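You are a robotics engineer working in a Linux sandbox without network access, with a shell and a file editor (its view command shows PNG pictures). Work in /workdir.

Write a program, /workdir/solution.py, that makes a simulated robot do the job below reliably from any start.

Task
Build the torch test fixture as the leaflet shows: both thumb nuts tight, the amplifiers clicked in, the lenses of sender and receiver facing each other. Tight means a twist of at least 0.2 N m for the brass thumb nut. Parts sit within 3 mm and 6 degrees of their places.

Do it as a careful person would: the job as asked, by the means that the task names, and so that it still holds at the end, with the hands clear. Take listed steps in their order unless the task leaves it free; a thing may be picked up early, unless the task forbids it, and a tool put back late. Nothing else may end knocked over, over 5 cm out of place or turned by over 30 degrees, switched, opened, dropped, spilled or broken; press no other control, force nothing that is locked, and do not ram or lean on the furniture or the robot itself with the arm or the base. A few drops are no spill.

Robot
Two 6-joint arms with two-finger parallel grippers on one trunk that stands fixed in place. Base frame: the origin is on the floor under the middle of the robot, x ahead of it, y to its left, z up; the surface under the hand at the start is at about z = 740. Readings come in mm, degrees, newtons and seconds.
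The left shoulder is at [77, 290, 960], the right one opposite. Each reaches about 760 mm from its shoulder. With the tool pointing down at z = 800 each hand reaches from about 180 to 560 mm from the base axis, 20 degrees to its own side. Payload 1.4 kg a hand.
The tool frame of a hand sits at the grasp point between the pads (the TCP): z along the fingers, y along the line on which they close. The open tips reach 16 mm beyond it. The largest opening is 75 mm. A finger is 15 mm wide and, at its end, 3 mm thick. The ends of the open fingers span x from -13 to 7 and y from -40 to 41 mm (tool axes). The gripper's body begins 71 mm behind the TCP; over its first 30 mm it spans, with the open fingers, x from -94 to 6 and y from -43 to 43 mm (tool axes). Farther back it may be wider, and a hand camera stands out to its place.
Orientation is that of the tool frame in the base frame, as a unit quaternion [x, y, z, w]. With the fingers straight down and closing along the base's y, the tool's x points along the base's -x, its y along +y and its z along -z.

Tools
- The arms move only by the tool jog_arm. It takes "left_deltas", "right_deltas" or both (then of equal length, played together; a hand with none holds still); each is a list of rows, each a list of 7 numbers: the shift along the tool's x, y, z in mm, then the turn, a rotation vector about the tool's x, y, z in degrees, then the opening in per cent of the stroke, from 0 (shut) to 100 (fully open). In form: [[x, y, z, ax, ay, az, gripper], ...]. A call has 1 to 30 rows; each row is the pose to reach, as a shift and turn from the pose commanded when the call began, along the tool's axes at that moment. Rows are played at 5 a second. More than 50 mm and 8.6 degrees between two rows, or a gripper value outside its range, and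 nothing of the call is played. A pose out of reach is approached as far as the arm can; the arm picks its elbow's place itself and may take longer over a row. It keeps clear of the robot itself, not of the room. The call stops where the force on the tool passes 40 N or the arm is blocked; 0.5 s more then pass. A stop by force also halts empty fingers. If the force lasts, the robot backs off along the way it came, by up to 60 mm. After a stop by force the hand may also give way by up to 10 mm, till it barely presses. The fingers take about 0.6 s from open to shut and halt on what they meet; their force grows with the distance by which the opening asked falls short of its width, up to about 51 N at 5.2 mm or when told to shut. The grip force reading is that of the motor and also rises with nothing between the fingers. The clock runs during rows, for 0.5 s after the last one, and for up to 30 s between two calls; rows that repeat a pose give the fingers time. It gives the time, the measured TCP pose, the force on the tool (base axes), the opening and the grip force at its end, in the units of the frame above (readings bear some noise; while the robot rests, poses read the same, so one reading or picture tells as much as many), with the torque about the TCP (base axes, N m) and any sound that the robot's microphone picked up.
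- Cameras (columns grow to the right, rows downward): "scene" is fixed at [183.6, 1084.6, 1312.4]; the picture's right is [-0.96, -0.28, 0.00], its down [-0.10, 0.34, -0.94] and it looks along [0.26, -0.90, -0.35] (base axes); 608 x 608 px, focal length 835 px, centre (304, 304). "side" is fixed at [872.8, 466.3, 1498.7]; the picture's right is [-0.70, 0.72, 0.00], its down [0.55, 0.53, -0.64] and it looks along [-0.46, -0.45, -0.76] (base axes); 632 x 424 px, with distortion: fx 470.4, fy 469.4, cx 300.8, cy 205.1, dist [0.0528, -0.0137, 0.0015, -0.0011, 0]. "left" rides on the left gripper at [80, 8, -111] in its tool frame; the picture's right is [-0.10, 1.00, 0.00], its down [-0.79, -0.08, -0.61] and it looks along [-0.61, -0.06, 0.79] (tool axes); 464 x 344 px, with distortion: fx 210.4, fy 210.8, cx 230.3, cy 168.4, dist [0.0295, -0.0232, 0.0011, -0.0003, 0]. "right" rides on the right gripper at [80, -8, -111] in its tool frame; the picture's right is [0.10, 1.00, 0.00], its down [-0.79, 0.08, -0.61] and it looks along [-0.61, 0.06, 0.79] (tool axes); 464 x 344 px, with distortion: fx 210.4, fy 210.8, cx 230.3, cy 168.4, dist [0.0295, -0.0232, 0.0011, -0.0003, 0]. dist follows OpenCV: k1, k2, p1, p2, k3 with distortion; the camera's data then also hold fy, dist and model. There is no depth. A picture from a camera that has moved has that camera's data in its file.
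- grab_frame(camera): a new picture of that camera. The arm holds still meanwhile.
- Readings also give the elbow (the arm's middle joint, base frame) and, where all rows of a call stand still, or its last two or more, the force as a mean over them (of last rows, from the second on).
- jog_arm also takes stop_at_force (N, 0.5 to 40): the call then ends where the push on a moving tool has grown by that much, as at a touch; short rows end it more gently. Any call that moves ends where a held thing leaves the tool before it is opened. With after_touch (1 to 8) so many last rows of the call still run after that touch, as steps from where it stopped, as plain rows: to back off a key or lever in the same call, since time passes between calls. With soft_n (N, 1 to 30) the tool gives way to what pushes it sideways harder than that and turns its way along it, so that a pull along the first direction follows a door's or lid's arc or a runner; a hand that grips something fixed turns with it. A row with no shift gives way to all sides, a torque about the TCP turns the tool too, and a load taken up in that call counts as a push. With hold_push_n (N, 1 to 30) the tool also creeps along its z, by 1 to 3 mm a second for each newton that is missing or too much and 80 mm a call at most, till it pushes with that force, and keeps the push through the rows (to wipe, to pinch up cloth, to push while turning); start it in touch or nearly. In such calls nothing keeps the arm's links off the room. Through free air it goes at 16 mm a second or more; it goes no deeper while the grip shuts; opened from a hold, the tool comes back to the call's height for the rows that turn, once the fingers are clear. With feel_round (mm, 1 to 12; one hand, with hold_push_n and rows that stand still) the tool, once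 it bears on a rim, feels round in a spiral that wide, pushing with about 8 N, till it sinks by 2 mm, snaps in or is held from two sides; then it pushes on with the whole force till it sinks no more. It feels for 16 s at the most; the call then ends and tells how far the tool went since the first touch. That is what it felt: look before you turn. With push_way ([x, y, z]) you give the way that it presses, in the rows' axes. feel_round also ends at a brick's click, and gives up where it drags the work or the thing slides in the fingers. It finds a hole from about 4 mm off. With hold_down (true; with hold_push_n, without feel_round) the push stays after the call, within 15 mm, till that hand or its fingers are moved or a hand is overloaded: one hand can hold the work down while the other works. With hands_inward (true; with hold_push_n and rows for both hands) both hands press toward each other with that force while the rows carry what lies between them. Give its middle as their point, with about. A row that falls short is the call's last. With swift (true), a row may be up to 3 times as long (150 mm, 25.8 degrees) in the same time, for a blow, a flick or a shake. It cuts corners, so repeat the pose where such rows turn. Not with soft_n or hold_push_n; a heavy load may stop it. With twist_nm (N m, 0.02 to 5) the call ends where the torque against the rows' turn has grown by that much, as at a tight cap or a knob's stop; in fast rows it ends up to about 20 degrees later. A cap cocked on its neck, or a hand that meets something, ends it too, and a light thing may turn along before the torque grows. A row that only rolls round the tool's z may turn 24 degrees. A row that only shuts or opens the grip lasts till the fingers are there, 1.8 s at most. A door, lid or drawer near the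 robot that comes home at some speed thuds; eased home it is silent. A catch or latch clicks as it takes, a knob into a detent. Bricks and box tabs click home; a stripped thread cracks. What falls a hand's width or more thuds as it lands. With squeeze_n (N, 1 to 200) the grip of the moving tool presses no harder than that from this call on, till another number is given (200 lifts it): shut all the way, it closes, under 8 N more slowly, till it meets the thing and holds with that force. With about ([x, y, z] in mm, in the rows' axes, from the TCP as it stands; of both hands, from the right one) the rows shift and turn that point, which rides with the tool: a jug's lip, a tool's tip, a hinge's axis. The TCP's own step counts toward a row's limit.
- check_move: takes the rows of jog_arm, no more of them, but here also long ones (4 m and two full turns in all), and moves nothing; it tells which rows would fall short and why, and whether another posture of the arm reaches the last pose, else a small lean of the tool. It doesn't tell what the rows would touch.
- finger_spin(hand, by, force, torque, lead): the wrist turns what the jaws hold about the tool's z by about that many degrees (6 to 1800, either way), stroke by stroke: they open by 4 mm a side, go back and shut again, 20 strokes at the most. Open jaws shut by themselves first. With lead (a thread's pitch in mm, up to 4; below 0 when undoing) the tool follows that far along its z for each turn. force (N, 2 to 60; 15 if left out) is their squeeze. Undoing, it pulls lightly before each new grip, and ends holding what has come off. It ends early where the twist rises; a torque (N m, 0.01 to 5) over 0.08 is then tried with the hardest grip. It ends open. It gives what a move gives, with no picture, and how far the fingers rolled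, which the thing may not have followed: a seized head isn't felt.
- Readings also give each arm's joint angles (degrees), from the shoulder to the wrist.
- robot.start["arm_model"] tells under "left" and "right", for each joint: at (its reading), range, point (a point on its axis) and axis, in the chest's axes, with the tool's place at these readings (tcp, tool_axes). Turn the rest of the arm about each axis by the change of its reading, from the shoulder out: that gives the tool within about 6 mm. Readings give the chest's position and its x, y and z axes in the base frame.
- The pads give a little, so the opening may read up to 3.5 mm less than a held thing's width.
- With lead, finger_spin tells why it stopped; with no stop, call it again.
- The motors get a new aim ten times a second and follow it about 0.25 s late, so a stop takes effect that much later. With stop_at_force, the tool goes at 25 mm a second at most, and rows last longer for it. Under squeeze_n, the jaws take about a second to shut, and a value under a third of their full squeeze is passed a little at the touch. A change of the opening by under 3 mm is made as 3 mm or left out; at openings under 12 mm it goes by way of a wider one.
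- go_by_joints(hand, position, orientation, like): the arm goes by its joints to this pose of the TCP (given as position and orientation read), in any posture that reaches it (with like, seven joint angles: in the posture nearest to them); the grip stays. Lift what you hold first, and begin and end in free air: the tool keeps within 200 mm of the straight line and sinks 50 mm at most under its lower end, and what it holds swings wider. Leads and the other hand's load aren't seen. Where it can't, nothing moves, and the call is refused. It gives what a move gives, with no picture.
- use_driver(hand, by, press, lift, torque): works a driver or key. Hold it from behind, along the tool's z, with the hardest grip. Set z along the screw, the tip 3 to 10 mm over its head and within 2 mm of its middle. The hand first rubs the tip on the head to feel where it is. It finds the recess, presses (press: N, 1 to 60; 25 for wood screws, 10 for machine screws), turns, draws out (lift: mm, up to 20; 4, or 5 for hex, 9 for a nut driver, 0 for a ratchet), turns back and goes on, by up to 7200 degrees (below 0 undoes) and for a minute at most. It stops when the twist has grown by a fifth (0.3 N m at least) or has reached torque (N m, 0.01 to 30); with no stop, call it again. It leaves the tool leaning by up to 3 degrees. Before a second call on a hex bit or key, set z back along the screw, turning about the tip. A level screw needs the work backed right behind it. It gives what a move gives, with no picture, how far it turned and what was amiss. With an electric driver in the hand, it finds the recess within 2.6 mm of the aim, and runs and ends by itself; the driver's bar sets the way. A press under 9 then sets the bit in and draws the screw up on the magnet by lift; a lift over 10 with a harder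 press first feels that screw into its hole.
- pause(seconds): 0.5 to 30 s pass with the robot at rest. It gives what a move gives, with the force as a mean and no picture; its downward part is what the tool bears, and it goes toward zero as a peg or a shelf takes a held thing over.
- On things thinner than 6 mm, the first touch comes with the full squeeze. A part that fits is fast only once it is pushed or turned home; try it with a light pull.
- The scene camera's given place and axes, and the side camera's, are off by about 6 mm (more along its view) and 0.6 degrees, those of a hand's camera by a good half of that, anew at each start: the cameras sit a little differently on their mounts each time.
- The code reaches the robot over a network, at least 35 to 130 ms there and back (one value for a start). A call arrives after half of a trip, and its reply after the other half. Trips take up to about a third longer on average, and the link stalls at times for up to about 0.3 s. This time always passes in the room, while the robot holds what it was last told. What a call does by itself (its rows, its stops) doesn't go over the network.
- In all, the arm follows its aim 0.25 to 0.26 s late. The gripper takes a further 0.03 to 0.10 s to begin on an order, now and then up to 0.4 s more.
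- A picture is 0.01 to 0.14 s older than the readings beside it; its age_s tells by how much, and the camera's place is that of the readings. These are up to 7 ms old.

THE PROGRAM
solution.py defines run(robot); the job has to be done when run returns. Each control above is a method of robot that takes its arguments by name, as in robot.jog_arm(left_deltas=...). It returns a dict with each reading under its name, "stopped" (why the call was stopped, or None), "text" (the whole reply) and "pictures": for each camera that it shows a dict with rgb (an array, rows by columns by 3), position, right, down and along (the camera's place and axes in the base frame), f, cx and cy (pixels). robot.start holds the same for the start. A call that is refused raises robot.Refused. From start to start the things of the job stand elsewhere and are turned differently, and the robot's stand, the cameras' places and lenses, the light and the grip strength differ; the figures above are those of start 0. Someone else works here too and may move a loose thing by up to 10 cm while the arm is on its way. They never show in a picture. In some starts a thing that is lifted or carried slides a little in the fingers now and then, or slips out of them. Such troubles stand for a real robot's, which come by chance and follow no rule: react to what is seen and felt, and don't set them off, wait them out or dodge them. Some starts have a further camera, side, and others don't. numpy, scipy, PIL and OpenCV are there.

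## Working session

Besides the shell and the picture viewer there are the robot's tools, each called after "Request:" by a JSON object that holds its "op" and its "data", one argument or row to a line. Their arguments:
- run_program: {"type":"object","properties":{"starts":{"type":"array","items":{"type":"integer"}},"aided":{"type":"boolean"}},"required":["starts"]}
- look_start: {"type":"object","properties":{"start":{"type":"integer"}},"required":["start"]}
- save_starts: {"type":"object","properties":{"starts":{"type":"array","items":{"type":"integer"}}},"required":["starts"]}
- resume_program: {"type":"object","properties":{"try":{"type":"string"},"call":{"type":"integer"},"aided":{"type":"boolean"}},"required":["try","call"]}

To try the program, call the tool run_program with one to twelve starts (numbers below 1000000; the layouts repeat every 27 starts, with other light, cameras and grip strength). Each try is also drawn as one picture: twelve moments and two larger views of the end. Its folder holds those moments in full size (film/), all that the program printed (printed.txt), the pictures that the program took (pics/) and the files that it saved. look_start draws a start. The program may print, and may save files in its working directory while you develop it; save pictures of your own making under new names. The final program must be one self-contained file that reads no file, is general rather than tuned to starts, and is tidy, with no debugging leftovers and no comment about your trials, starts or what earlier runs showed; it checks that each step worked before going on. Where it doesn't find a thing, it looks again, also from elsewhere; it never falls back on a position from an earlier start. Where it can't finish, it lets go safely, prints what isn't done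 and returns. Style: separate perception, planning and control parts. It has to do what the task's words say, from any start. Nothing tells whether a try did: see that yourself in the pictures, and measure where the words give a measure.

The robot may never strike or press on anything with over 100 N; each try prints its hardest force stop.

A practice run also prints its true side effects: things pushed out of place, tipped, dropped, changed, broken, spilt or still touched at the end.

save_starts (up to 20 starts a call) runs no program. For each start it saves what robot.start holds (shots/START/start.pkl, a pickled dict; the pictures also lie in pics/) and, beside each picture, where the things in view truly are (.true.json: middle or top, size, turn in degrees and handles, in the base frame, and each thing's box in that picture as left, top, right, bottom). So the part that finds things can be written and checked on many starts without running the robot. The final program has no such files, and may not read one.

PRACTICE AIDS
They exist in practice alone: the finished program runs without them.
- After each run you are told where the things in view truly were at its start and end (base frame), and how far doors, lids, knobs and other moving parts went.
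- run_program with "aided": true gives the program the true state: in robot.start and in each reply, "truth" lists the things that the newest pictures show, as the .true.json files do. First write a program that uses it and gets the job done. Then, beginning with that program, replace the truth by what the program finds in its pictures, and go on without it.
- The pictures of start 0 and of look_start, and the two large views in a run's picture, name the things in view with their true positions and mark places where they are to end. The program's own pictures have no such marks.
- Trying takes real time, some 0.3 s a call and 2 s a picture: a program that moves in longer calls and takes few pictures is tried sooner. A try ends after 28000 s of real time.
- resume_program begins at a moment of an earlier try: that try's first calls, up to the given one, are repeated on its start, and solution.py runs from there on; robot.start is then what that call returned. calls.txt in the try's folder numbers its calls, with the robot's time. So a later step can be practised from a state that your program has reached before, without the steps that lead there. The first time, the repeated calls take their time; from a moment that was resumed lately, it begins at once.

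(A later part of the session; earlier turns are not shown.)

```bash
cd /workdir; cat src/c_arm.py; cat dev/cs.py; cat dev/lg.sh
```

```text
# ----------------------------------------------------------------------------
# The arm: six joints (yaw, shoulder, elbow, pitch, sway, roll), the same way round for both hands
# ----------------------------------------------------------------------------
HANDS = {"left": 1, "right": -1}
UPPER_ARM, FOREARM, ELBOW_BEND, WRIST_LINK = 264.0, 252.24, 13.76, 74.0
WRIST_TO_TCP = np.array([44.0, 0.0, 166.3])
JOINT_LOW = np.array([-100.0, -60, 24, -84, -84, -114])
JOINT_HIGH = np.array([100.0, 112, 168, 85, 84, 114])
STIFFNESS = np.radians([80.0, 80, 80, 10, 10, 10])
ALL_JOINTS, LIGHT_JOINTS = np.ones(6, bool), np.arange(6) != 2
SHOULDER, WRIST_JOINTS = np.arange(6) == 1, np.arange(6) > 2
DOWN = np.diag([-1.0, 1, -1])


def foot(hand):
    return np.array([60.0, 300.0 * HANDS[hand], 960.0])


def chain(q):
    """A point on each joint's axis, the axes, and the tool's pose, seen from the arm's foot."""
    q = np.asarray(q, float)
    yaw = about(2, q[..., 0])
    shoulder = yaw[..., 0] * 20
    elbow = shoulder + (yaw @ about(1, q[..., 1]))[..., 2] * UPPER_ARM
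    pitch_point = elbow + (yaw @ about(1, q[..., 1] + q[..., 2] - ELBOW_BEND))[..., 2] * FOREARM
    pitched = yaw @ about(1, q[..., 1] + q[..., 2] + q[..., 3])
    wrist = pitch_point + pitched[..., 2] * WRIST_LINK
    tool = pitched @ about(0, q[..., 4]) @ about(2, q[..., 5])
    points = np.stack([0 * wrist, shoulder, elbow, pitch_point, wrist, wrist], -2)
    axes = np.stack([yaw[..., 2], yaw[..., 1], yaw[..., 1], yaw[..., 1], pitched[..., 0], tool[..., 2]], -2)
    return points, axes, pose(wrist + tool @ WRIST_TO_TCP, tool)


def tool_at(q):
    return chain(q)[2]


def joints_for(tool):
    """The posture for each tool pose; a pose that is too far gives a straight elbow."""
    wrist = tool[..., :3, 3] - tool[..., :3, :3] @ WRIST_TO_TCP
    yaw = np.degrees(np.arctan2(wrist[..., 1], wrist[..., 0]))
    m = about(2, -yaw) @ tool[..., :3, :3]
    pitch = np.arctan2(m[..., 0, 2], m[..., 2, 2]) % (2 * np.pi)
    out = np.hypot(wrist[..., 0], wrist[..., 1]) - 20 - WRIST_LINK * np.sin(pitch)
    up = wrist[..., 2] - WRIST_LINK * np.cos(pitch)
    bend = np.arccos(np.clip((out ** 2 + up ** 2 - UPPER_ARM ** 2 - FOREARM ** 2) / (2 * UPPER_ARM * FOREARM), -1, 1))
    shoulder = np.degrees(np.arctan2(out, up) - np.arctan2(FOREARM * np.sin(bend), UPPER_ARM + FOREARM * np.cos(bend)))
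    elbow = np.degrees(bend) + ELBOW_BEND
    return np.stack([yaw, shoulder, elbow, np.degrees(pitch) - shoulder - elbow,
                     np.degrees(np.arcsin(np.clip(-m[..., 1, 2], -1, 1))),
                     np.degrees(np.arctan2(m[..., 1, 0], m[..., 1, 1]))], -1)


def joint_room(q):
    """Degrees left to the nearest joint limit."""
    return np.minimum(q - JOINT_LOW, JOINT_HIGH - q).min(-1)


def jacobian(q, point=None):
    """Shift of a point on the tool (mm) and turn of the tool (degrees) for a degree of each joint."""
    points, axes, tool = chain(q)
    point = tool[:3, 3] if point is None else point
    return np.c_[np.radians(np.cross(axes, point - points)), axes].T


def weight_torque(q):
    """The torque of the arm's own weight on each joint, roughly (N m)."""
    points, axes, tool = chain(q)
    centres = np.concatenate([(points[..., :4, :] + points[..., 1:5, :]) / 2,
                              apply(tool, np.array([(0, 0, 20), (3, 0, 70)]) - WRIST_TO_TCP)], -2)
    carried = np.triu(np.tile([0, 1.47, 0.98, 0.47, 0.4, 0.6], (6, 1)))
    levers = carried @ centres - carried.sum(1)[:, None] * points
    return np.sum(np.cross(levers, -0.00981 * EZ) * axes, -1)


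def read_joints(hand, reply):
    """The posture from all readings of a reply together, finer than the joint readings alone."""
    angles, side = reply[hand + "_joint angles"], -HANDS[hand]
    q = np.array([side * angles[0], angles[1], angles[3], angles[4], side * (angles[5] - 90), side * angles[6]])
    points, _, tool = chain(q)
    read = pose(reply[hand + "_position"] - foot(hand), Rotation.from_quat(reply[hand + "_orientation"]).as_matrix())
    elbow = jacobian(q, points[2])[:3] * [1, 1, 0, 0, 0, 0]
    rows = np.r_[np.eye(6) / 0.04, jacobian(q) / np.repeat([0.12, 0.06], 3)[:, None], elbow / 0.3]
    errors = np.r_[np.zeros(6), twist_between(tool, read) / np.repeat([0.12, 0.06], 3),
                   (reply[hand + "_elbow"] - foot(hand) - points[2]) / 0.3]
    return q + np.linalg.lstsq(rows, errors, rcond=None)[0]


def finger_balls(profile, across):
    """Balls (x, y, z, radius) that fill a finger whose pad lies in y = 0, from rows of its level, back and thickness."""
    levels, backs, thicknesses = np.array(profile).T
    balls = []
    for z in (14.7, 11, 7, 2, -4, -11, -20, -31, -44, -58):
        radius = np.interp(z, levels, thicknesses) / 2
        balls += [(x, radius, z, radius) for x in np.linspace(np.interp(z, levels, backs) + radius, 6.3 - radius, across)]
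    return np.array(balls)


FINGER = finger_balls([(-58, -67, 23), (16, -8, 3)], 5)  # with the hollow behind its curved back
FINGERTIP = finger_balls([(-30, -26, 15), (-15, -17, 9), (0, -12, 5), (16, -8, 3)], 4)[:28]  # as it looks
PALM = np.array([(x, y, -73, 6) for x in (-88, 0) for y in (-38, -19, 0, 19, 38)]
                + [(x, y, -85, 17) for x in (-77, -44, -11) for y in (-27, 27)]
                + [(-44, 0, -112, 42), (-44, 0, -160, 42)], float)
CAMERA_ARM = np.array([(80, 8, -111, 18), (54, 6, -120, 9), (32, 4, -124, 9), (12, 2, -128, 9)], float)
RADII = np.r_[FINGER, FINGER, PALM, CAMERA_ARM][:, 3]
FINGERS = np.arange(len(RADII)) < 2 * len(FINGER)
PIECES = np.repeat(range(4), [len(FINGER), len(FINGER), len(PALM), len(CAMERA_ARM)])


def gripper_balls(hand, opening):
    """The centres, in the tool's frame, of the balls that stand for the gripper at each opening."""
    centres = np.r_[FINGER, FINGER * (1, -1, 1, 1), PALM, CAMERA_ARM * (1, HANDS[hand], 1, 1)][:, :3]
    return centres + np.multiply.outer(np.asarray(opening) / 2, np.outer(np.array([1, -1, 0, 0])[PIECES], EY))


def ball_gaps(hand, tools, openings, scene, enough=12.0):
    """The room between the scene and each ball of the gripper at each pose, as far as it is less than enough."""
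    centres, gaps = apply(tools, gripper_balls(hand, openings)), np.empty((len(tools), len(RADII)))
    for balls in (RADII < 20, RADII >= 20):
        gaps[:, balls] = scene.distance(centres[:, balls], enough + RADII[balls].max()) - RADII[balls]
    return np.minimum(gaps, enough)


BODY_ROOM = 3.0
FINGER_BACKS = np.array([(x, y, z) for x, z in np.linspace((-22, 4), (-95, -58), 6) for y in (-40, -20, 0, 20, 40)])


def body_room(hand, postures, opening):
    """The room between a hand and the robot's stand, as the robot reckons it when it keeps clear of itself."""
    points, _, tools = chain(postures)
    tools, wrists = shifted(tools, foot(hand)), points[:, 3] + foot(hand)
    gaps = np.c_[ball_gaps(hand, tools, opening * np.ones(len(tools)), ROBOT_STAND, 32.0),
                 ROBOT_STAND.distance(apply(tools, FINGER_BACKS), 32.0), ROBOT_STAND.distance(wrists, 80.0) - 45]
    return gaps.min(1)


def drag(q):
    """The degrees by which each joint trails its aim through friction."""
    return np.array([0.35, 0.35, 0.5, 0.7, 0.85, 0.82]) + np.abs(weight_torque(q)) * (0, 0.11, 0.08, 0.5, 0, 0)


class Calibration:
    """Where a hand truly is in the fixture's frame, learnt from the places at which its camera was seen to stand."""

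    OFFSET, FLEX, PLAY, STAND, MOUNT = (slice(6 * i, 6 * i + 6) for i in range(5))
    SPREAD = np.r_[[2.2] * 6, 1e-3, 0.08, 0.12, 0.4, 0.4, 1e-3, 0.15, 0.04, 0.04, 0.04, 0.1, 0.1,
                   15, 15, 5, 0.3, 0.3, 1.0, 2.5, 2.5, 2.5, 0.3, 0.3, 0.3]
    WANDER = np.array([0.12, 0.07, 0.07, 0.12, 0.12, 0.12])

    def __init__(self, stand, mount):
        self.first_stand, self.first_mount = stand, mount
        self.camera_in_tool = mount
        self.values, self.covariance = np.zeros(30), np.diag(self.SPREAD ** 2)
        self.records, self.drift, self.anchor = [], np.zeros(6), np.zeros(6)

    @property
    def stand(self):
        return nudged(self.first_stand, self.values[self.STAND])

    @property
    def mount(self):
        return nudged(self.first_mount, self.values[self.MOUNT])

    def bend(self, torque, heading):
        return self.values[self.OFFSET] + self.values[self.FLEX] * torque + self.values[self.PLAY] * heading

    def modelled_camera(self, q, torque, heading):
        return self.stand @ tool_at(q + self.bend(torque, heading)) @ self.mount

    def camera(self, q, heading):
        nearness = np.exp(-np.sum((q - self.anchor) ** 2, -1, keepdims=True) / 25 ** 2)
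        return nudged(self.modelled_camera(q, weight_torque(q), heading), self.drift * nearness)

    def tool(self, q, heading):
        return self.camera(q, heading) @ inverse(self.camera_in_tool)

    def jacobian(self, q, point):
        """The twist about a point of the fixture's frame for a degree of each joint."""
        stand = self.stand
        return np.kron(np.eye(2), stand[:3, :3]) @ jacobian(q + self.values[self.OFFSET], apply(inverse(stand), point))

    def rough_joints(self, tools):
        return joints_for(inverse(self.stand) @ tools) - self.bend(np.array([0, 8, 5, 0.5, 0, 0]), 0)

    def joints(self, tool, heading):
        q = self.rough_joints(tool)
        for _ in range(3):
            q = q + self.rough_joints(tool) - self.rough_joints(self.tool(q, heading))
        return q

    def sensitivity(self, q, heading):
        """How the camera's pose changes with each value, and the doubt that no value explains."""
        camera = self.camera(q, heading)
        joints = self.jacobian(q, camera[:3, 3])
        slopes = np.c_[joints, joints * weight_torque(q), joints * heading,
                       carry_over(camera[:3, 3] - self.stand[:3, 3]),
                       np.kron(np.eye(2), (camera @ inverse(self.mount))[:3, :3])]
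        return slopes, joints * self.WANDER ** 2 @ joints.T + doubt_of(0.3, 0.05)

    def doubt(self, q, heading):
        slopes, floor = self.sensitivity(q, heading)
        return slopes @ self.covariance @ slopes.T + floor

    def learn(self, q, heading, fit):
        slopes, floor = self.sensitivity(q, heading)
        weight = np.linalg.solve(np.eye(6) + fit.information @ floor, fit.information)
        self.records.append((q, weight_torque(q), heading, fit.pose, weight, slopes))
        postures, torques, headings, seen, weights, slopes = map(np.array, zip(*self.records))
        for _ in range(4):
            errors = twist_between(self.modelled_camera(postures, torques, headings), seen)
            misfit = np.einsum("ni,nij,nj->n", errors, weights, errors)
            trusted = weights / (1 + misfit / max(15.0, 3 * np.median(misfit)))[:, None, None]
            weighted = np.einsum("nij,nik->njk", slopes, trusted)
            self.covariance = np.linalg.inv(np.einsum("njk,nkl->jl", weighted, slopes) + np.diag(self.SPREAD ** -2.0))
            self.values = self.values + self.covariance @ (
                np.einsum("njk,nk->j", weighted, errors) - self.values / self.SPREAD ** 2)
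        self.drift, self.anchor = twist_between(self.modelled_camera(q, torques[-1], heading), fit.pose), q
"""load saved cases"""
from load import *
import glob,re
KINDS={k.name:k for k in STOCK}
def mkview(d):
    v=View.__new__(View); d=dict(d); v.raw=cv2.imdecode(d.pop('png'),-1); fr=cv2.imdecode(d.pop('free'),-1); v.__dict__.update(d); v.free=fr; v.set_balance(v.balance); return v
def load_case(path):
    c=pickle.load(open(path,'rb')); c['views']=[mkview(d) for d in c['views']]; B=Bench(); b=c['bench']; B.base=b['base']; B.obstacles=[Shape(*o) for o in b['obstacles']]
    seats=leaflet_steps(); B.parts=[Part(KINDS[x[0]]) for x in b['parts']]
    for p,(n,po,lost,seat) in zip(B.parts,b['parts']):
        p.pose,p.lost=po,lost
        if seat: p.seat=min((s for s in seats if s.kind is p.kind),key=lambda s:np.linalg.norm(np.array(s.centre)-p.position))
    c['bench']=B; c['part']=B.parts[c['index']] if 'index' in c else None; return c
def cpath(run,n): return glob.glob(f'/workdir/runs/{run}/case_{n:03d}_*.pkl')[0]
def true_of(c,kind,place):
    T=[t for t in c['truth'] if t['name']==kind.name]
    if not T: return None
    p=apply(place,(3*('beam' in kind.name),0,0)); t=min(T,key=lambda t:np.linalg.norm(np.array(t['centre'])-c['F']-p)); return np.array(t['centre'])-c['F']-p,t
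def crop(v,shape,others,s=5,half=45,extra=None):
    E=visible_edges(v,shape,others); im=overlay(v,E,s)
    if extra is not None: im=overlay(v,visible_edges(v,extra,others),s,(0,255,255),im)
    u=v.project(shape.centre.mean(0)); x0,y0=np.clip(u-half,0,[v.width-2*half,v.height-2*half]).astype(int)
    return im[y0*s:(y0+2*half)*s,x0*s:(x0+2*half)*s]
def save(ims,name,cols=4):
    ims=ims+[ims[0]*0]*(-len(ims)%cols); cv2.imwrite('/workdir/v/'+name,np.concatenate([np.concatenate(ims[i:i+cols],1) for i in range(0,len(ims),cols)])[...,::-1])
np.set_printoptions(precision=1,suppress=True,linewidth=200)
def arms_of(c):
    A=[]
    for h,d in zip(HANDS,c['arms']):
        a=Arm.__new__(Arm); a.hand=h; a.q=d['q']; a.heading=np.zeros(6); a.opening=d['opening']; a.held=None; a.in_hand=None; a.load=0; a.sag=np.zeros(6); a.grip=a.opening; a.mishaps=[]
        a.calibration=Calibration.__new__(Calibration); a.calibration.__dict__.update(d['cal']); A.append(a)
    A[0].partner,A[1].partner=A[::-1]; return A
def place_of(c):
    W=Workplace.__new__(Workplace); W.bench=c['bench']; W.arms=arms_of(c); W.keep_out=[]; return W
#!/bin/bash
sed 's/np.True_/1/g; s/np.False_/0/g; s/np.float64//g; s/array//g; s/  */ /g; s/\[ /[/g; s/ \]/]/g; s/ {}//; s/999999*[0-9]//g; s/000000*[0-9]//g' "$@"
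```

```bash
cd /workdir; cat src/a_geometry.py
```

```text
# ----------------------------------------------------------------------------
# Geometry: poses, solids and rays (mm and degrees)
# ----------------------------------------------------------------------------
EX, EY, EZ = np.eye(3)


def unit(v):
    v = np.asarray(v, float)
    return v / np.maximum(np.linalg.norm(v, axis=-1, keepdims=True), 1e-12)


def turn(vector):
    """Rotation matrices of rotation vectors."""
    return Rotation.from_rotvec(np.array(vector, float), degrees=True).as_matrix()


def turn_vector(rotation):
    return Rotation.from_matrix(rotation).as_rotvec(degrees=True)


def about(axis, angle):
    """Rotation matrices about a coordinate axis (0, 1 or 2)."""
    angle = np.radians(angle)
    i, j = (axis + 1) % 3, (axis + 2) % 3
    r = np.zeros(np.shape(angle) + (3, 3))
    r[..., axis, axis] = 1
    r[..., i, i] = r[..., j, j] = np.cos(angle)
    r[..., j, i] = np.sin(angle)
    r[..., i, j] = -np.sin(angle)
    return r


def pose(position=(0, 0, 0), rotation=np.eye(3)):
    position, rotation = np.asarray(position, float), np.asarray(rotation, float)
    t = np.zeros(np.broadcast_shapes(position.shape[:-1], rotation.shape[:-2]) + (4, 4))
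    t[..., :3, :3], t[..., :3, 3], t[..., 3, 3] = rotation, position, 1
    return t


def inverse(t):
    back = np.swapaxes(t[..., :3, :3], -1, -2)
    return pose(-(back @ t[..., :3, 3:])[..., 0], back)


def apply(t, points):
    return np.asarray(points, float) @ np.swapaxes(t[..., :3, :3], -1, -2) + (
        t[:3, 3] if t.ndim == 2 else t[..., None, :3, 3])


def shifted(t, shift):
    out = np.array(t)
    out[..., :3, 3] += shift
    return out


def nudged(t, twist):
    """A pose shifted by twist[:3] and turned about its own origin by twist[3:], in outer axes."""
    twist = np.asarray(twist, float)
    return pose(t[..., :3, 3] + twist[..., :3], turn(twist[..., 3:]) @ t[..., :3, :3])


def twist_between(a, b):
    rotation = b[..., :3, :3] @ np.swapaxes(a[..., :3, :3], -1, -2)
    return np.concatenate([b[..., :3, 3] - a[..., :3, 3], turn_vector(rotation)], -1)


def carry_over(offset):
    """Takes a twist about one point to the same twist about a point that lies offset from it."""
    matrix = np.eye(6)
    matrix[:3, 3:] = np.radians(np.cross(np.eye(3), offset)).T
    return matrix


def doubt_of(shift, rotation, axes=np.eye(3)):
    """The covariance of a twist, from its deviations along and about the given axes."""
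    both = np.kron(np.eye(2), axes) * np.r_[np.ones(3) * shift, np.ones(3) * rotation]
    return both @ both.T


def angle_between(a, b):
    return np.degrees(np.arccos(np.clip(np.sum(unit(a) * unit(b), -1), -1, 1)))


def swing(a, b):
    """The smallest rotation that takes direction a to direction b."""
    axis = np.cross(a, b)
    if np.linalg.norm(axis) < 1e-9:
        axis = np.cross(a, EX if abs(a[0]) < 0.9 else EY)
    return turn(unit(axis) * angle_between(a, b))


class Shape:
    """A union of boxes and cylinders, each of one material."""

    FIELDS = ("round", "axes", "centre", "half", "material")

    def __init__(self, *arrays):
        self.round, self.axes, self.centre, self.half, self.material = arrays

    def __len__(self):
        return len(self.round)

    def __add__(self, other):
        return Shape(*(np.concatenate([getattr(self, f), getattr(other, f)]) for f in self.FIELDS))

    def __getitem__(self, which):
        return Shape(*(getattr(self, f)[which] for f in self.FIELDS))

    def at(self, t):
        return Shape(self.round, t[:3, :3] @ self.axes, apply(t, self.centre), self.half, self.material)

    def grown(self, margin):
        return Shape(self.round, self.axes, self.centre, self.half + margin, self.material)

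    def cast(self, origin, rays):
        """Distance to, and index of, the first solid on each unit ray (inf and -1 for none)."""
        offset = self.centre - origin
        miss = np.sum(offset ** 2, 1) - (rays @ offset.T) ** 2
        ray, solid = np.nonzero(miss < np.sum(self.half ** 2, 1))
        o = -np.einsum("mi,mij->mj", offset, self.axes)[solid]
        d = np.einsum("ni,nij->nj", rays[ray], self.axes[solid])
        d[np.abs(d) < 1e-9] = 1e-9
        half = self.half[solid]
        near, far = (-np.sign(d) * half - o) / d, (np.sign(d) * half - o) / d
        a = d[:, 0] ** 2 + d[:, 1] ** 2
        b = (o[:, 0] * d[:, 0] + o[:, 1] * d[:, 1]) / a
        square = b ** 2 - (o[:, 0] ** 2 + o[:, 1] ** 2 - half[:, 0] ** 2) / a
        root, curved = np.sqrt(np.abs(square)), self.round[solid]
        enter = np.where(curved, np.maximum(-b - root, near[:, 2]), near.max(1))
        leave = np.where(curved, np.minimum(-b + root, far[:, 2]), far.min(1))
        hits = np.flatnonzero((enter < leave) & (enter > 0) & (~curved | (square > 0)))
        hits = hits[np.argsort(-enter[hits])]
        depth, index = np.full(len(rays), np.inf), np.full(len(rays), -1)
        depth[ray[hits]], index[ray[hits]] = enter[hits], solid[hits]
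        return depth, index

    def distance(self, points, limit=60.0):
        """Signed distance from each point to the shape, up to a limit."""
        flat = np.ascontiguousarray(points.reshape(-1, 3).T, np.float32)
        best = np.full(flat.shape[1], limit, np.float32)
        reach = np.einsum("nij,nj->ni", np.abs(self.axes), self.half) + limit
        low, high = np.float32(self.centre - reach), np.float32(self.centre + reach)
        for i in np.flatnonzero(np.all((low < flat.max(1, initial=-1e9)) & (high > flat.min(1, initial=1e9)), 1)):
            near = np.flatnonzero(np.all((flat > low[i, :, None]) & (flat < high[i, :, None]), 0))
            out = np.abs(self.axes[i].T @ (flat[:, near] - self.centre[i, :, None]))
            if self.round[i]:
                out[0], out[1] = np.sqrt(out[0] ** 2 + out[1] ** 2), -1e3
            out -= self.half[i, :, None]
            gap = np.sqrt(np.sum(np.maximum(out, 0) ** 2, 0)) + np.minimum(out.max(0), 0)
            best[near] = np.minimum(best[near], gap)
        return best.reshape(points.shape[:-1])

    def lowest(self):
        upward = np.abs(self.axes[:, 2]) * self.half
        drop = np.where(self.round, np.hypot(upward[:, 0], upward[:, 1]) + upward[:, 2], upward.sum(1))
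        return np.min(self.centre[:, 2] - drop)

    def skin(self, rings=3):
        """Points on rings round each solid."""
        angle = np.radians(np.arange(0, 360, 45))
        circle = np.c_[np.cos(angle), np.sin(angle)]
        points = []
        for curved, axes, centre, half in zip(self.round, self.axes, self.centre, self.half):
            grid = np.array(list(itertools.product(*(np.linspace(-1, 1, 3 + int(h / 16) // 2 * 2) for h in half[:2]))))
            ring = circle if curved else grid[np.abs(grid).max(1) == 1]
            local = [np.c_[ring, np.full(len(ring), z)] for z in np.linspace(-1, 1, rings)]
            points.append(np.concatenate(local) * half @ axes.T + centre)
        return np.concatenate(points)

    def outline(self, eye, spacing, creases=False):
        """Points, tangents and solid indices along all that could be an edge when seen from eye.

        The spacing is an angle in radians; creases are the edges between two faces that both show."""
        points, tangents, owners = [], [], []
        for i, (curved, axes, centre, half) in enumerate(zip(self.round, self.axes, self.centre, self.half)):
            local_eye = (eye - centre) @ axes
            step = spacing * max(np.linalg.norm(local_eye), 100.0)
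            p, t = (rim_lines if curved else box_lines)(half, local_eye, step, np.logical_or if creases else np.logical_xor)
            points.append(p @ axes.T + centre)
            tangents.append(t @ axes.T)
            owners.append(np.full(len(p), i))
        return np.concatenate(points), np.concatenate(tangents), np.concatenate(owners)


def spread(half_length, step):
    count = int(2 * half_length / step + 0.4)
    return (np.arange(count) - (count - 1) / 2) * (2 * half_length / (count + 0.6))


def box_lines(half, eye, step, is_edge):
    points, tangents = [np.zeros((0, 3))], [np.zeros((0, 3))]
    for axis in range(3):
        i, j = (axis + 1) % 3, (axis + 2) % 3
        along = spread(half[axis], step)
        for a, b in ((1, 1), (1, -1), (-1, 1), (-1, -1)):
            if is_edge(a * eye[i] > half[i], b * eye[j] > half[j]):
                p = np.empty((len(along), 3))
                p[:, axis], p[:, i], p[:, j] = along, a * half[i], b * half[j]
                points.append(p)
                tangents.append(np.tile(np.eye(3)[axis], (len(p), 1)))
    return np.concatenate(points), np.concatenate(tangents)


def rim_lines(half, eye, step, is_edge):
    radius, height = half[0], half[2]
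    angle = np.linspace(0, 2 * np.pi, max(int(2 * np.pi * radius / step), 6), endpoint=False)
    out = np.c_[np.cos(angle), np.sin(angle), 0 * angle]
    facing = out @ eye > radius
    points, tangents = [], []
    for end in (1, -1):
        rim = out[is_edge(facing, end * eye[2] > height)]
        points.append(rim * radius + EZ * end * height)
        tangents.append(np.c_[-rim[:, 1], rim[:, 0], rim[:, 2]])
    away = np.hypot(eye[0], eye[1])
    for side in (1, -1) if away > radius * 1.05 else ():
        a = np.arctan2(eye[1], eye[0]) + side * np.arccos(radius / away)
        along = spread(height, step)
        points.append(np.outer(along, EZ) + [radius * np.cos(a), radius * np.sin(a), 0])
        tangents.append(np.tile(EZ, (len(along), 1)))
    return np.concatenate(points), np.concatenate(tangents)


def solid(curved, centre, half, material, axes=np.eye(3)):
    return Shape(np.array([curved]), np.array([axes], float), np.array([centre], float),
                 np.array([half], float), np.array([MATERIAL[material]]))


def box(x, y, length, width, low, high, material):
    return solid(False, (x, y, (low + high) / 2), (length / 2, width / 2, (high - low) / 2), material)


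def cylinder(x, y, diameter, low, high, material):
    return solid(True, (x, y, (low + high) / 2), (diameter / 2, diameter / 2, (high - low) / 2), material)


def frame(x, y, length, width, wall, low, high, material):
    """Four walls round an opening of the given length and width."""
    return union([box(x + s * (length + wall) / 2, y, wall, width + 2 * wall, low, high, material) for s in (1, -1)]
                 + [box(x, y + s * (width + wall) / 2, length + 2 * wall, wall, low, high, material) for s in (1, -1)])


def union(shapes):
    return functools.reduce(Shape.__add__, shapes)
```

```bash
cd /workdir; cat src/f_eyes.py; cat dev/ed.py; cat dev/p1.py | head -40
```

```text
# ----------------------------------------------------------------------------
# Perception: the bench, the cameras and the parts in their pictures
# ----------------------------------------------------------------------------
@dataclass(eq=False)
class Part:
    """One part: where it was last seen and how surely, the views that show it there, and its seat once it is in.

    The bar is the belief that a sighting of it needs; it is lower for a part that lies where it hardly shows."""
    kind: Kind
    pose: np.ndarray = None
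    views: list = field(default_factory=list)
    belief: float = 0.0
    bar: float = FAIR_BELIEF
    lead: float = 0.0
    lost: bool = True
    seat: Seat = None
    fastened: bool = False

    @property
    def position(self):
        return self.pose[:3, 3]

    def accept(self, sighting):
        self.pose, self.views, self.lost = sighting.fit.pose, sighting.views, False
        self.belief, self.lead = sighting.belief, sighting.lead

    def lose(self):
        self.views, self.bar, self.lead, self.lost, self.seat, self.fastened = [], FAIR_BELIEF, 0.0, True, None, False


class Bench:
    """All that is known to stand on the table. The base lies loose on the mat, so it has a pose of its own."""

    def __init__(self):
        self.base, self.obstacles = pose(), []
        self.parts = [Part(kind) for kind, count in STOCK.items() for _ in range(count)]

    def surroundings(self, *without):
        return union([TABLE, WALL, CLOTHS, CRADLES] + self.obstacles
                     + [part.kind.shape.at(part.pose) for part in self.parts if not part.lost and part not in without])

    def shape(self, *without):
        return MAT + (BASE + STUDS).at(self.base) + self.surroundings(*without)

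    def landmarks(self):
        """The things by which a camera's place is found, and all the others."""
        buffers = [part for part in self.parts if part.seat and part.kind is BUFFER]
        return (union([MAT, (BASE + STUDS).at(self.base)] + [BUFFER.shape.at(part.pose) for part in buffers]),
                self.surroundings(*buffers))

    def loose(self):
        return [part for part in self.parts if not part.lost and not part.seat]

    def occupant(self, seat):
        return next((part for part in self.parts if seat and part.seat is seat), None)

    def goal(self, seat):
        """Where a seat is now, given how its host has come to sit."""
        goal, host = self.base @ seat.pose, self.occupant(seat.host)
        return shifted(goal, (host.position - apply(self.base, seat.host.centre)) * (1, 1, 0)) if host else goal

    def move_base(self, base):
        for part in self.parts:
            if part.seat:
                part.pose = base @ inverse(self.base) @ part.pose
        self.base = base


class Eyes:
    """Takes pictures, finds from the fixture in them where each camera stands, and fits the parts to them."""

    def __init__(self, robot, bench, arms):
        self.robot, self.bench, self.arms = robot, bench, {arm.hand: arm for arm in arms}
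        self.room_cameras = sorted(set(robot.start["pictures"]) - set(HANDS))
        self.balances, self.fixed = {}, {}

    def find_fixture(self, camera):
        """The fixture's pose in the base frame, by a new picture of a camera; None if that does not show it."""
        view, fits = View(self.robot.grab_frame(camera=camera)["pictures"][camera]), []
        doubt = doubt_of((22, 22, 8), 2.5 if camera in HANDS else (0.5, 0.5, 0.7))
        for x, y in itertools.product(range(360, 670, 50), range(-140, 170, 50)):
            view.pose = shifted(view.given, (-x, -y, 0))
            fits.append(locate_camera(view, MAT + BASE, TABLE, doubt))
        best = max(fits, key=lambda fit: fit.share * (fit.expected > 80))
        return pose(apply(view.given @ inverse(best.pose), EZ * BASE_TOP) * (1, 1, 0)) if best.share > 0.3 else None

    def hide_arms(self, view):
        for arm in self.arms.values():
            centres = apply(arm.tool, gripper_balls(arm.hand, arm.opening))
            for piece in range(3 if view.camera == arm.hand else 4):
                view.free[silhouette(view, centres[PIECES == piece], RADII[PIECES == piece], 1.2) > 100] = 0
            if view.camera != arm.hand:
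                joints = apply(arm.calibration.stand, chain(arm.q)[0])
                for k in range(4):
                    view.free[silhouette(view, joints[k:k + 2], np.array([48.0, 48.0]), 0) > 100] = 0

    def grab(self, camera):
        """A new picture, placed where its camera is believed to stand."""
        arm = self.arms.get(camera)
        if arm:
            arm.settle()
        view = View(self.robot.grab_frame(camera=camera)["pictures"][camera], self.balances.get(camera, np.ones(3)))
        view.camera = camera
        if arm:
            view.posture = arm.q, arm.heading
            view.pose = arm.calibration.camera(*view.posture)
        else:
            view.pose, view.doubt = self.fixed[camera]
        self.hide_arms(view)
        return view

    def locate(self, view, calibration=None, doubt=None):
        """Corrects a view's pose by the landmarks in it, and returns their fit."""
        if calibration:
            view.pose = calibration.camera(*view.posture)
            view.doubt = calibration.doubt(*view.posture) + (0 if doubt is None else doubt)
        landmarks, others = self.bench.landmarks()
        fit = locate_camera(view, landmarks, others, view.doubt)
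        if calibration and fit.expected > 40:
            wider = locate_camera(view, landmarks, others, view.doubt + doubt_of(3, 0.8))
            if wider.seen > fit.seen + 500 / fit.expected:
                fit, view.doubt = wider, view.doubt + doubt_of(3, 0.8)
        view.located = fit.share > 0.35 and fit.seen > 25
        if view.located:
            view.pose, view.doubt = fit.pose, np.linalg.inv(np.linalg.inv(view.doubt) + fit.information)
        return fit

    def look(self, camera):
        view = self.grab(camera)
        if camera in self.arms:
            calibration = self.arms[camera].calibration
            fit = self.locate(view, calibration)
            if view.located:
                calibration.learn(*view.posture, fit)
        return view

    def look_round(self, arm):
        """Views from a hand and from the cameras of the room, with the base's place brought up to date."""
        views = [self.look(camera) for camera in self.fixed]
        self.track_base(views)
        return [self.look(arm.hand)] + views

    def balance(self, views):
        """Evens out a camera's colour cast by the grey of the mat."""
        gains = [mat_balance(view, self.bench.shape()) for view in views]
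        gains = [gain for gain in gains if gain is not None]
        self.balances[views[0].camera] = np.median(gains, 0) if gains else np.ones(3)
        for view in views:
            view.set_balance(self.balances[views[0].camera])

    def calibrate_room_cameras(self, fixture):
        for camera in self.room_cameras:
            self.fixed[camera] = inverse(fixture) @ View(self.robot.start["pictures"][camera]).given, doubt_of(12, 0.7)
        views = [self.grab(camera) for camera in self.fixed]
        for view in views:
            self.locate(view)
            self.fixed[view.camera] = view.pose, view.doubt
            self.balance([view])
            if not view.located:
                del self.fixed[view.camera]
        return [view for view in views if view.located]

    def calibrate(self, arm, views):
        """Learns an arm's errors from its first views; as one view may mislead, the clearest each get to go first."""
        def learn(order, guide=None):
            calibration, merit = copy.deepcopy(arm.calibration), 0.0
            for view in order:
                fit = self.locate(view, guide or calibration, doubt_of(1.5, 0.3))
                if view.located:
                    calibration.learn(*view.posture, fit)
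                    merit += fit.merit
            return merit, calibration

        views = sorted(views, key=lambda view: -self.locate(view, arm.calibration).merit)
        guide = max((learn(views[k:] + views[:k]) for k in range(3)), key=lambda result: result[0])[1]
        calibration = learn(views, guide)[1]
        mount = find_mount(views, calibration.first_mount, arm.opening)
        if mount is None or sum(view.located for view in views) < 0.6 * len(views):
            return False
        arm.calibration, calibration.camera_in_tool = calibration, mount
        self.balance(views)
        return True

    def take_stock(self, views):
        """Looks for all parts, the plainest first, so that these are not taken for the paler ones."""
        for part in self.bench.parts:
            sightings = Finder(views, self.bench.shape(), part.kind).search(BENCH_AREA)
            if sightings and sightings[0].belief > LEAST_BELIEF:
                part.accept(sightings[0])

    def track_base(self, views):
        """Follows the base where the cameras of the room show that it has slid."""
        views = [view.taken_as_exact() for view in views]
        bench, others = self.bench, MAT + STUDS.at(self.bench.base) + self.bench.surroundings()
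        if not views:
            return
        fit = align(views, BASE, bench.base, doubt_of((3, 3, 0.01), (0.01, 0.01, 1.5)), others, (3, 2, 1.2))
        if fit.share < 0.3 and fit.expected > 80:
            doubt = doubt_of((40, 40, 0.01), (0.01, 0.01, 6))
            fit = max([fit] + [align(views, BASE, bench.base, doubt, others, (4, 2, 1.2), start)
                               for start in search(views[0], BASE, bench.base, doubt, others, 60)], key=lambda f: f.merit)
        slide = twist_between(bench.base, fit.pose)
        if fit.share > 0.3 and slide @ fit.information @ slide > 25 and np.abs(slide * (1, 1, 0, 0, 0, 2.4)).max() > 0.8:
            bench.move_base(fit.pose)

    def sight(self, part, views):
        """A sighting of a part in new views, near where it was; its earlier views count too if it has not moved."""
        kind, others = part.kind, self.bench.shape(part)
        views = sharpest(views, part.position, len(views))
        if not views:
            return None
        finder = Finder(views, others, kind)
        fit = resting_fit(kind, views, part.pose, others, bool(part.seat))
        belief = finder.belief(views, fit)
        other = finder.examine(apply(part.pose, kind.patch)) if belief < SURE_BELIEF else None
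        if other and other.belief > belief + 0.2:
            return other
        if np.linalg.norm(fit.pose[:3, 3] - part.position) < 3:
            views = views + sharpest(part.views, part.position, 4)
        favour = min(part.lead, CLEAR_LEAD / 2 if part.views else 3 * CLEAR_LEAD)
        fit, lead = best_look_alike(kind, views, fit.pose, others, favour, bool(part.seat))
        return Sighting(fit, views, max(belief, finder.belief(finder.views, fit)), lead)

    def sight_held(self, arm, views):
        """How the held part sits in the hand, by the hand's view (the first) and others; None if they do not show it."""
        part, others = arm.held, self.bench.shape(arm.held)
        tool = views[0].pose @ inverse(arm.calibration.camera_in_tool)
        views = [views[0].taken_as_exact()] + views[1:]
        grip, axes = tool @ pose(PAD_CENTRE), tool[:3, :3]
        shape = part.kind.shape.at(inverse(pose(PAD_CENTRE)) @ arm.in_hand)
        fit = align(views, shape, grip, doubt_of((1.5, 0.5, 1.5), (0.7, 2.5, 0.7), axes), others, creases=True)
        slid = doubt_of((4, 0.6, 4), (1, 12, 1), axes)
        starts = search(views[0], shape, grip, slid, others, 25)
        other = max((align(views, shape, grip, slid, others, (4, 2.5, 1.5), start, creases=True) for start in starts),
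                    key=lambda f: f.merit)
        fit = other if other.merit > fit.merit + 8 + 0.25 * abs(fit.merit) else fit
        if fit.share < (0.08 if part.kind is POST else 0.2):
            return None
        return inverse(tool) @ fit.pose @ inverse(pose(PAD_CENTRE)) @ arm.in_hand
def sub(f,a,b):
    f='/workdir/'+(f if '/' in f else 'src/'+f+'.py'); s=open(f).read(); assert s.count(a)==1,(f,s.count(a),a[:80]); open(f,'w').write(s.replace(a,b))
def between(f,a,z,b):
    """replace from the start of a up to (not including) z"""
    f='/workdir/'+(f if '/' in f else 'src/'+f+'.py'); s=open(f).read(); assert s.count(a)==1,(f,s.count(a),a[:80]); i=s.index(a); j=len(s) if z is None else s.index(z,i+1); open(f,'w').write(s[:i]+b+s[j:])
from load import *
import glob,time,types
KINDS={k.name:k for k in STOCK}
def truth(s):
    seen={}
    for f in sorted(glob.glob(f'/workdir/shots/{s}/pics/*.true.json')):
        for t in json.load(open(f))['things']: seen[(t['name'],tuple(t['centre']))]=t
    return list(seen.values())
def fake(s):
    T=truth(s); pl=[t for t in T if t['name']=='nest plate'][0]['centre']; F=pose((pl[0]+150,pl[1],0))
    rb=types.SimpleNamespace(start=start(s)); arms=[Arm(rb,h) for h in HANDS]; B=Bench(); B.parts=[]
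    for a in arms: a.calibration.first_stand=inverse(F)@pose(foot(a.hand))
    rng=np.random.default_rng(s)
    for t in T:
        k=KINDS[t['name']]; c=np.array(t['centre'])-F[:3,3]
        if k is PLATE: R=np.eye(3)
        elif k is AMPLIFIER: R=about(2,t['yaw']-90)@about(1,t['tilt']*rng.choice([-1,1]))
        elif k in(SENDER,RECEIVER) and 80<t['tilt']<100: R=about(2,t['yaw'])@(about(0,90*rng.choice([-1,1])) if t['foot_top_z'][1]-t['foot_top_z'][0]<28 else about(1,-90))
        else: R=about(2,t['yaw'])@about(1,t['tilt'])
        p=Part(k,pose(c,R),lost=False); p.pose=p.pose@pose((-3*(k in(SENDER,RECEIVER)),0,0)); low=k.shape.at(p.pose).lowest()
        if low<740: p.pose=shifted(p.pose,(0,0,740-low))
        p.t=t; B.parts.append(p)
    B.obstacles=[box(65-F[0,3],-F[1,3],200,880,700,855,'room'),box(4,0,12,440,0,300,'paper').at(leaflet_pose(150,0))]
    return arms,B,F
def work_old(s):
    arms,B,F=fake(s); o=f'{s:2d} {F[0,3]:.0f},{F[1,3]:4.0f} '; t0=time.time()
    for seat in leaflet_steps():
        k=seat.kind; R=[(plan_pick(arms,B,p,seat),p) for p in B.parts if p.kind is k and not p.seat]
        if not R: o+=' ?'; continue
        pl,p=min(R,key=lambda r:r[0].cost if r[0] else 99)
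        if pl is None: o+=f" [{k.name.split()[-1][:4]} FAIL T{p.t['tilt']} {p.position[:2].round()}]"
        else:
            n=0
            while pl and n<4:
                a=pl.arm; a.held=p; a.in_hand=inverse(pl.tool)@p.pose; a.opening=pl.width-1; r=plan_place(arms,B,a,seat); a.held=None; n+=1
                if r is None: o+=' [noplace]'; break
                p.pose=r[0]
                if r[1]: o+=f" {k.name.split()[-1][:2]}{n if n>1 else ''}{'w' if k is PLATE and pl.width<40 else ''}:{tilt_of(r[0]@inverse(a.in_hand)):.0f}"; break
                pl=plan_pick(arms,B,p,seat)
            else: o+=f' [{k.name} loop]'
```

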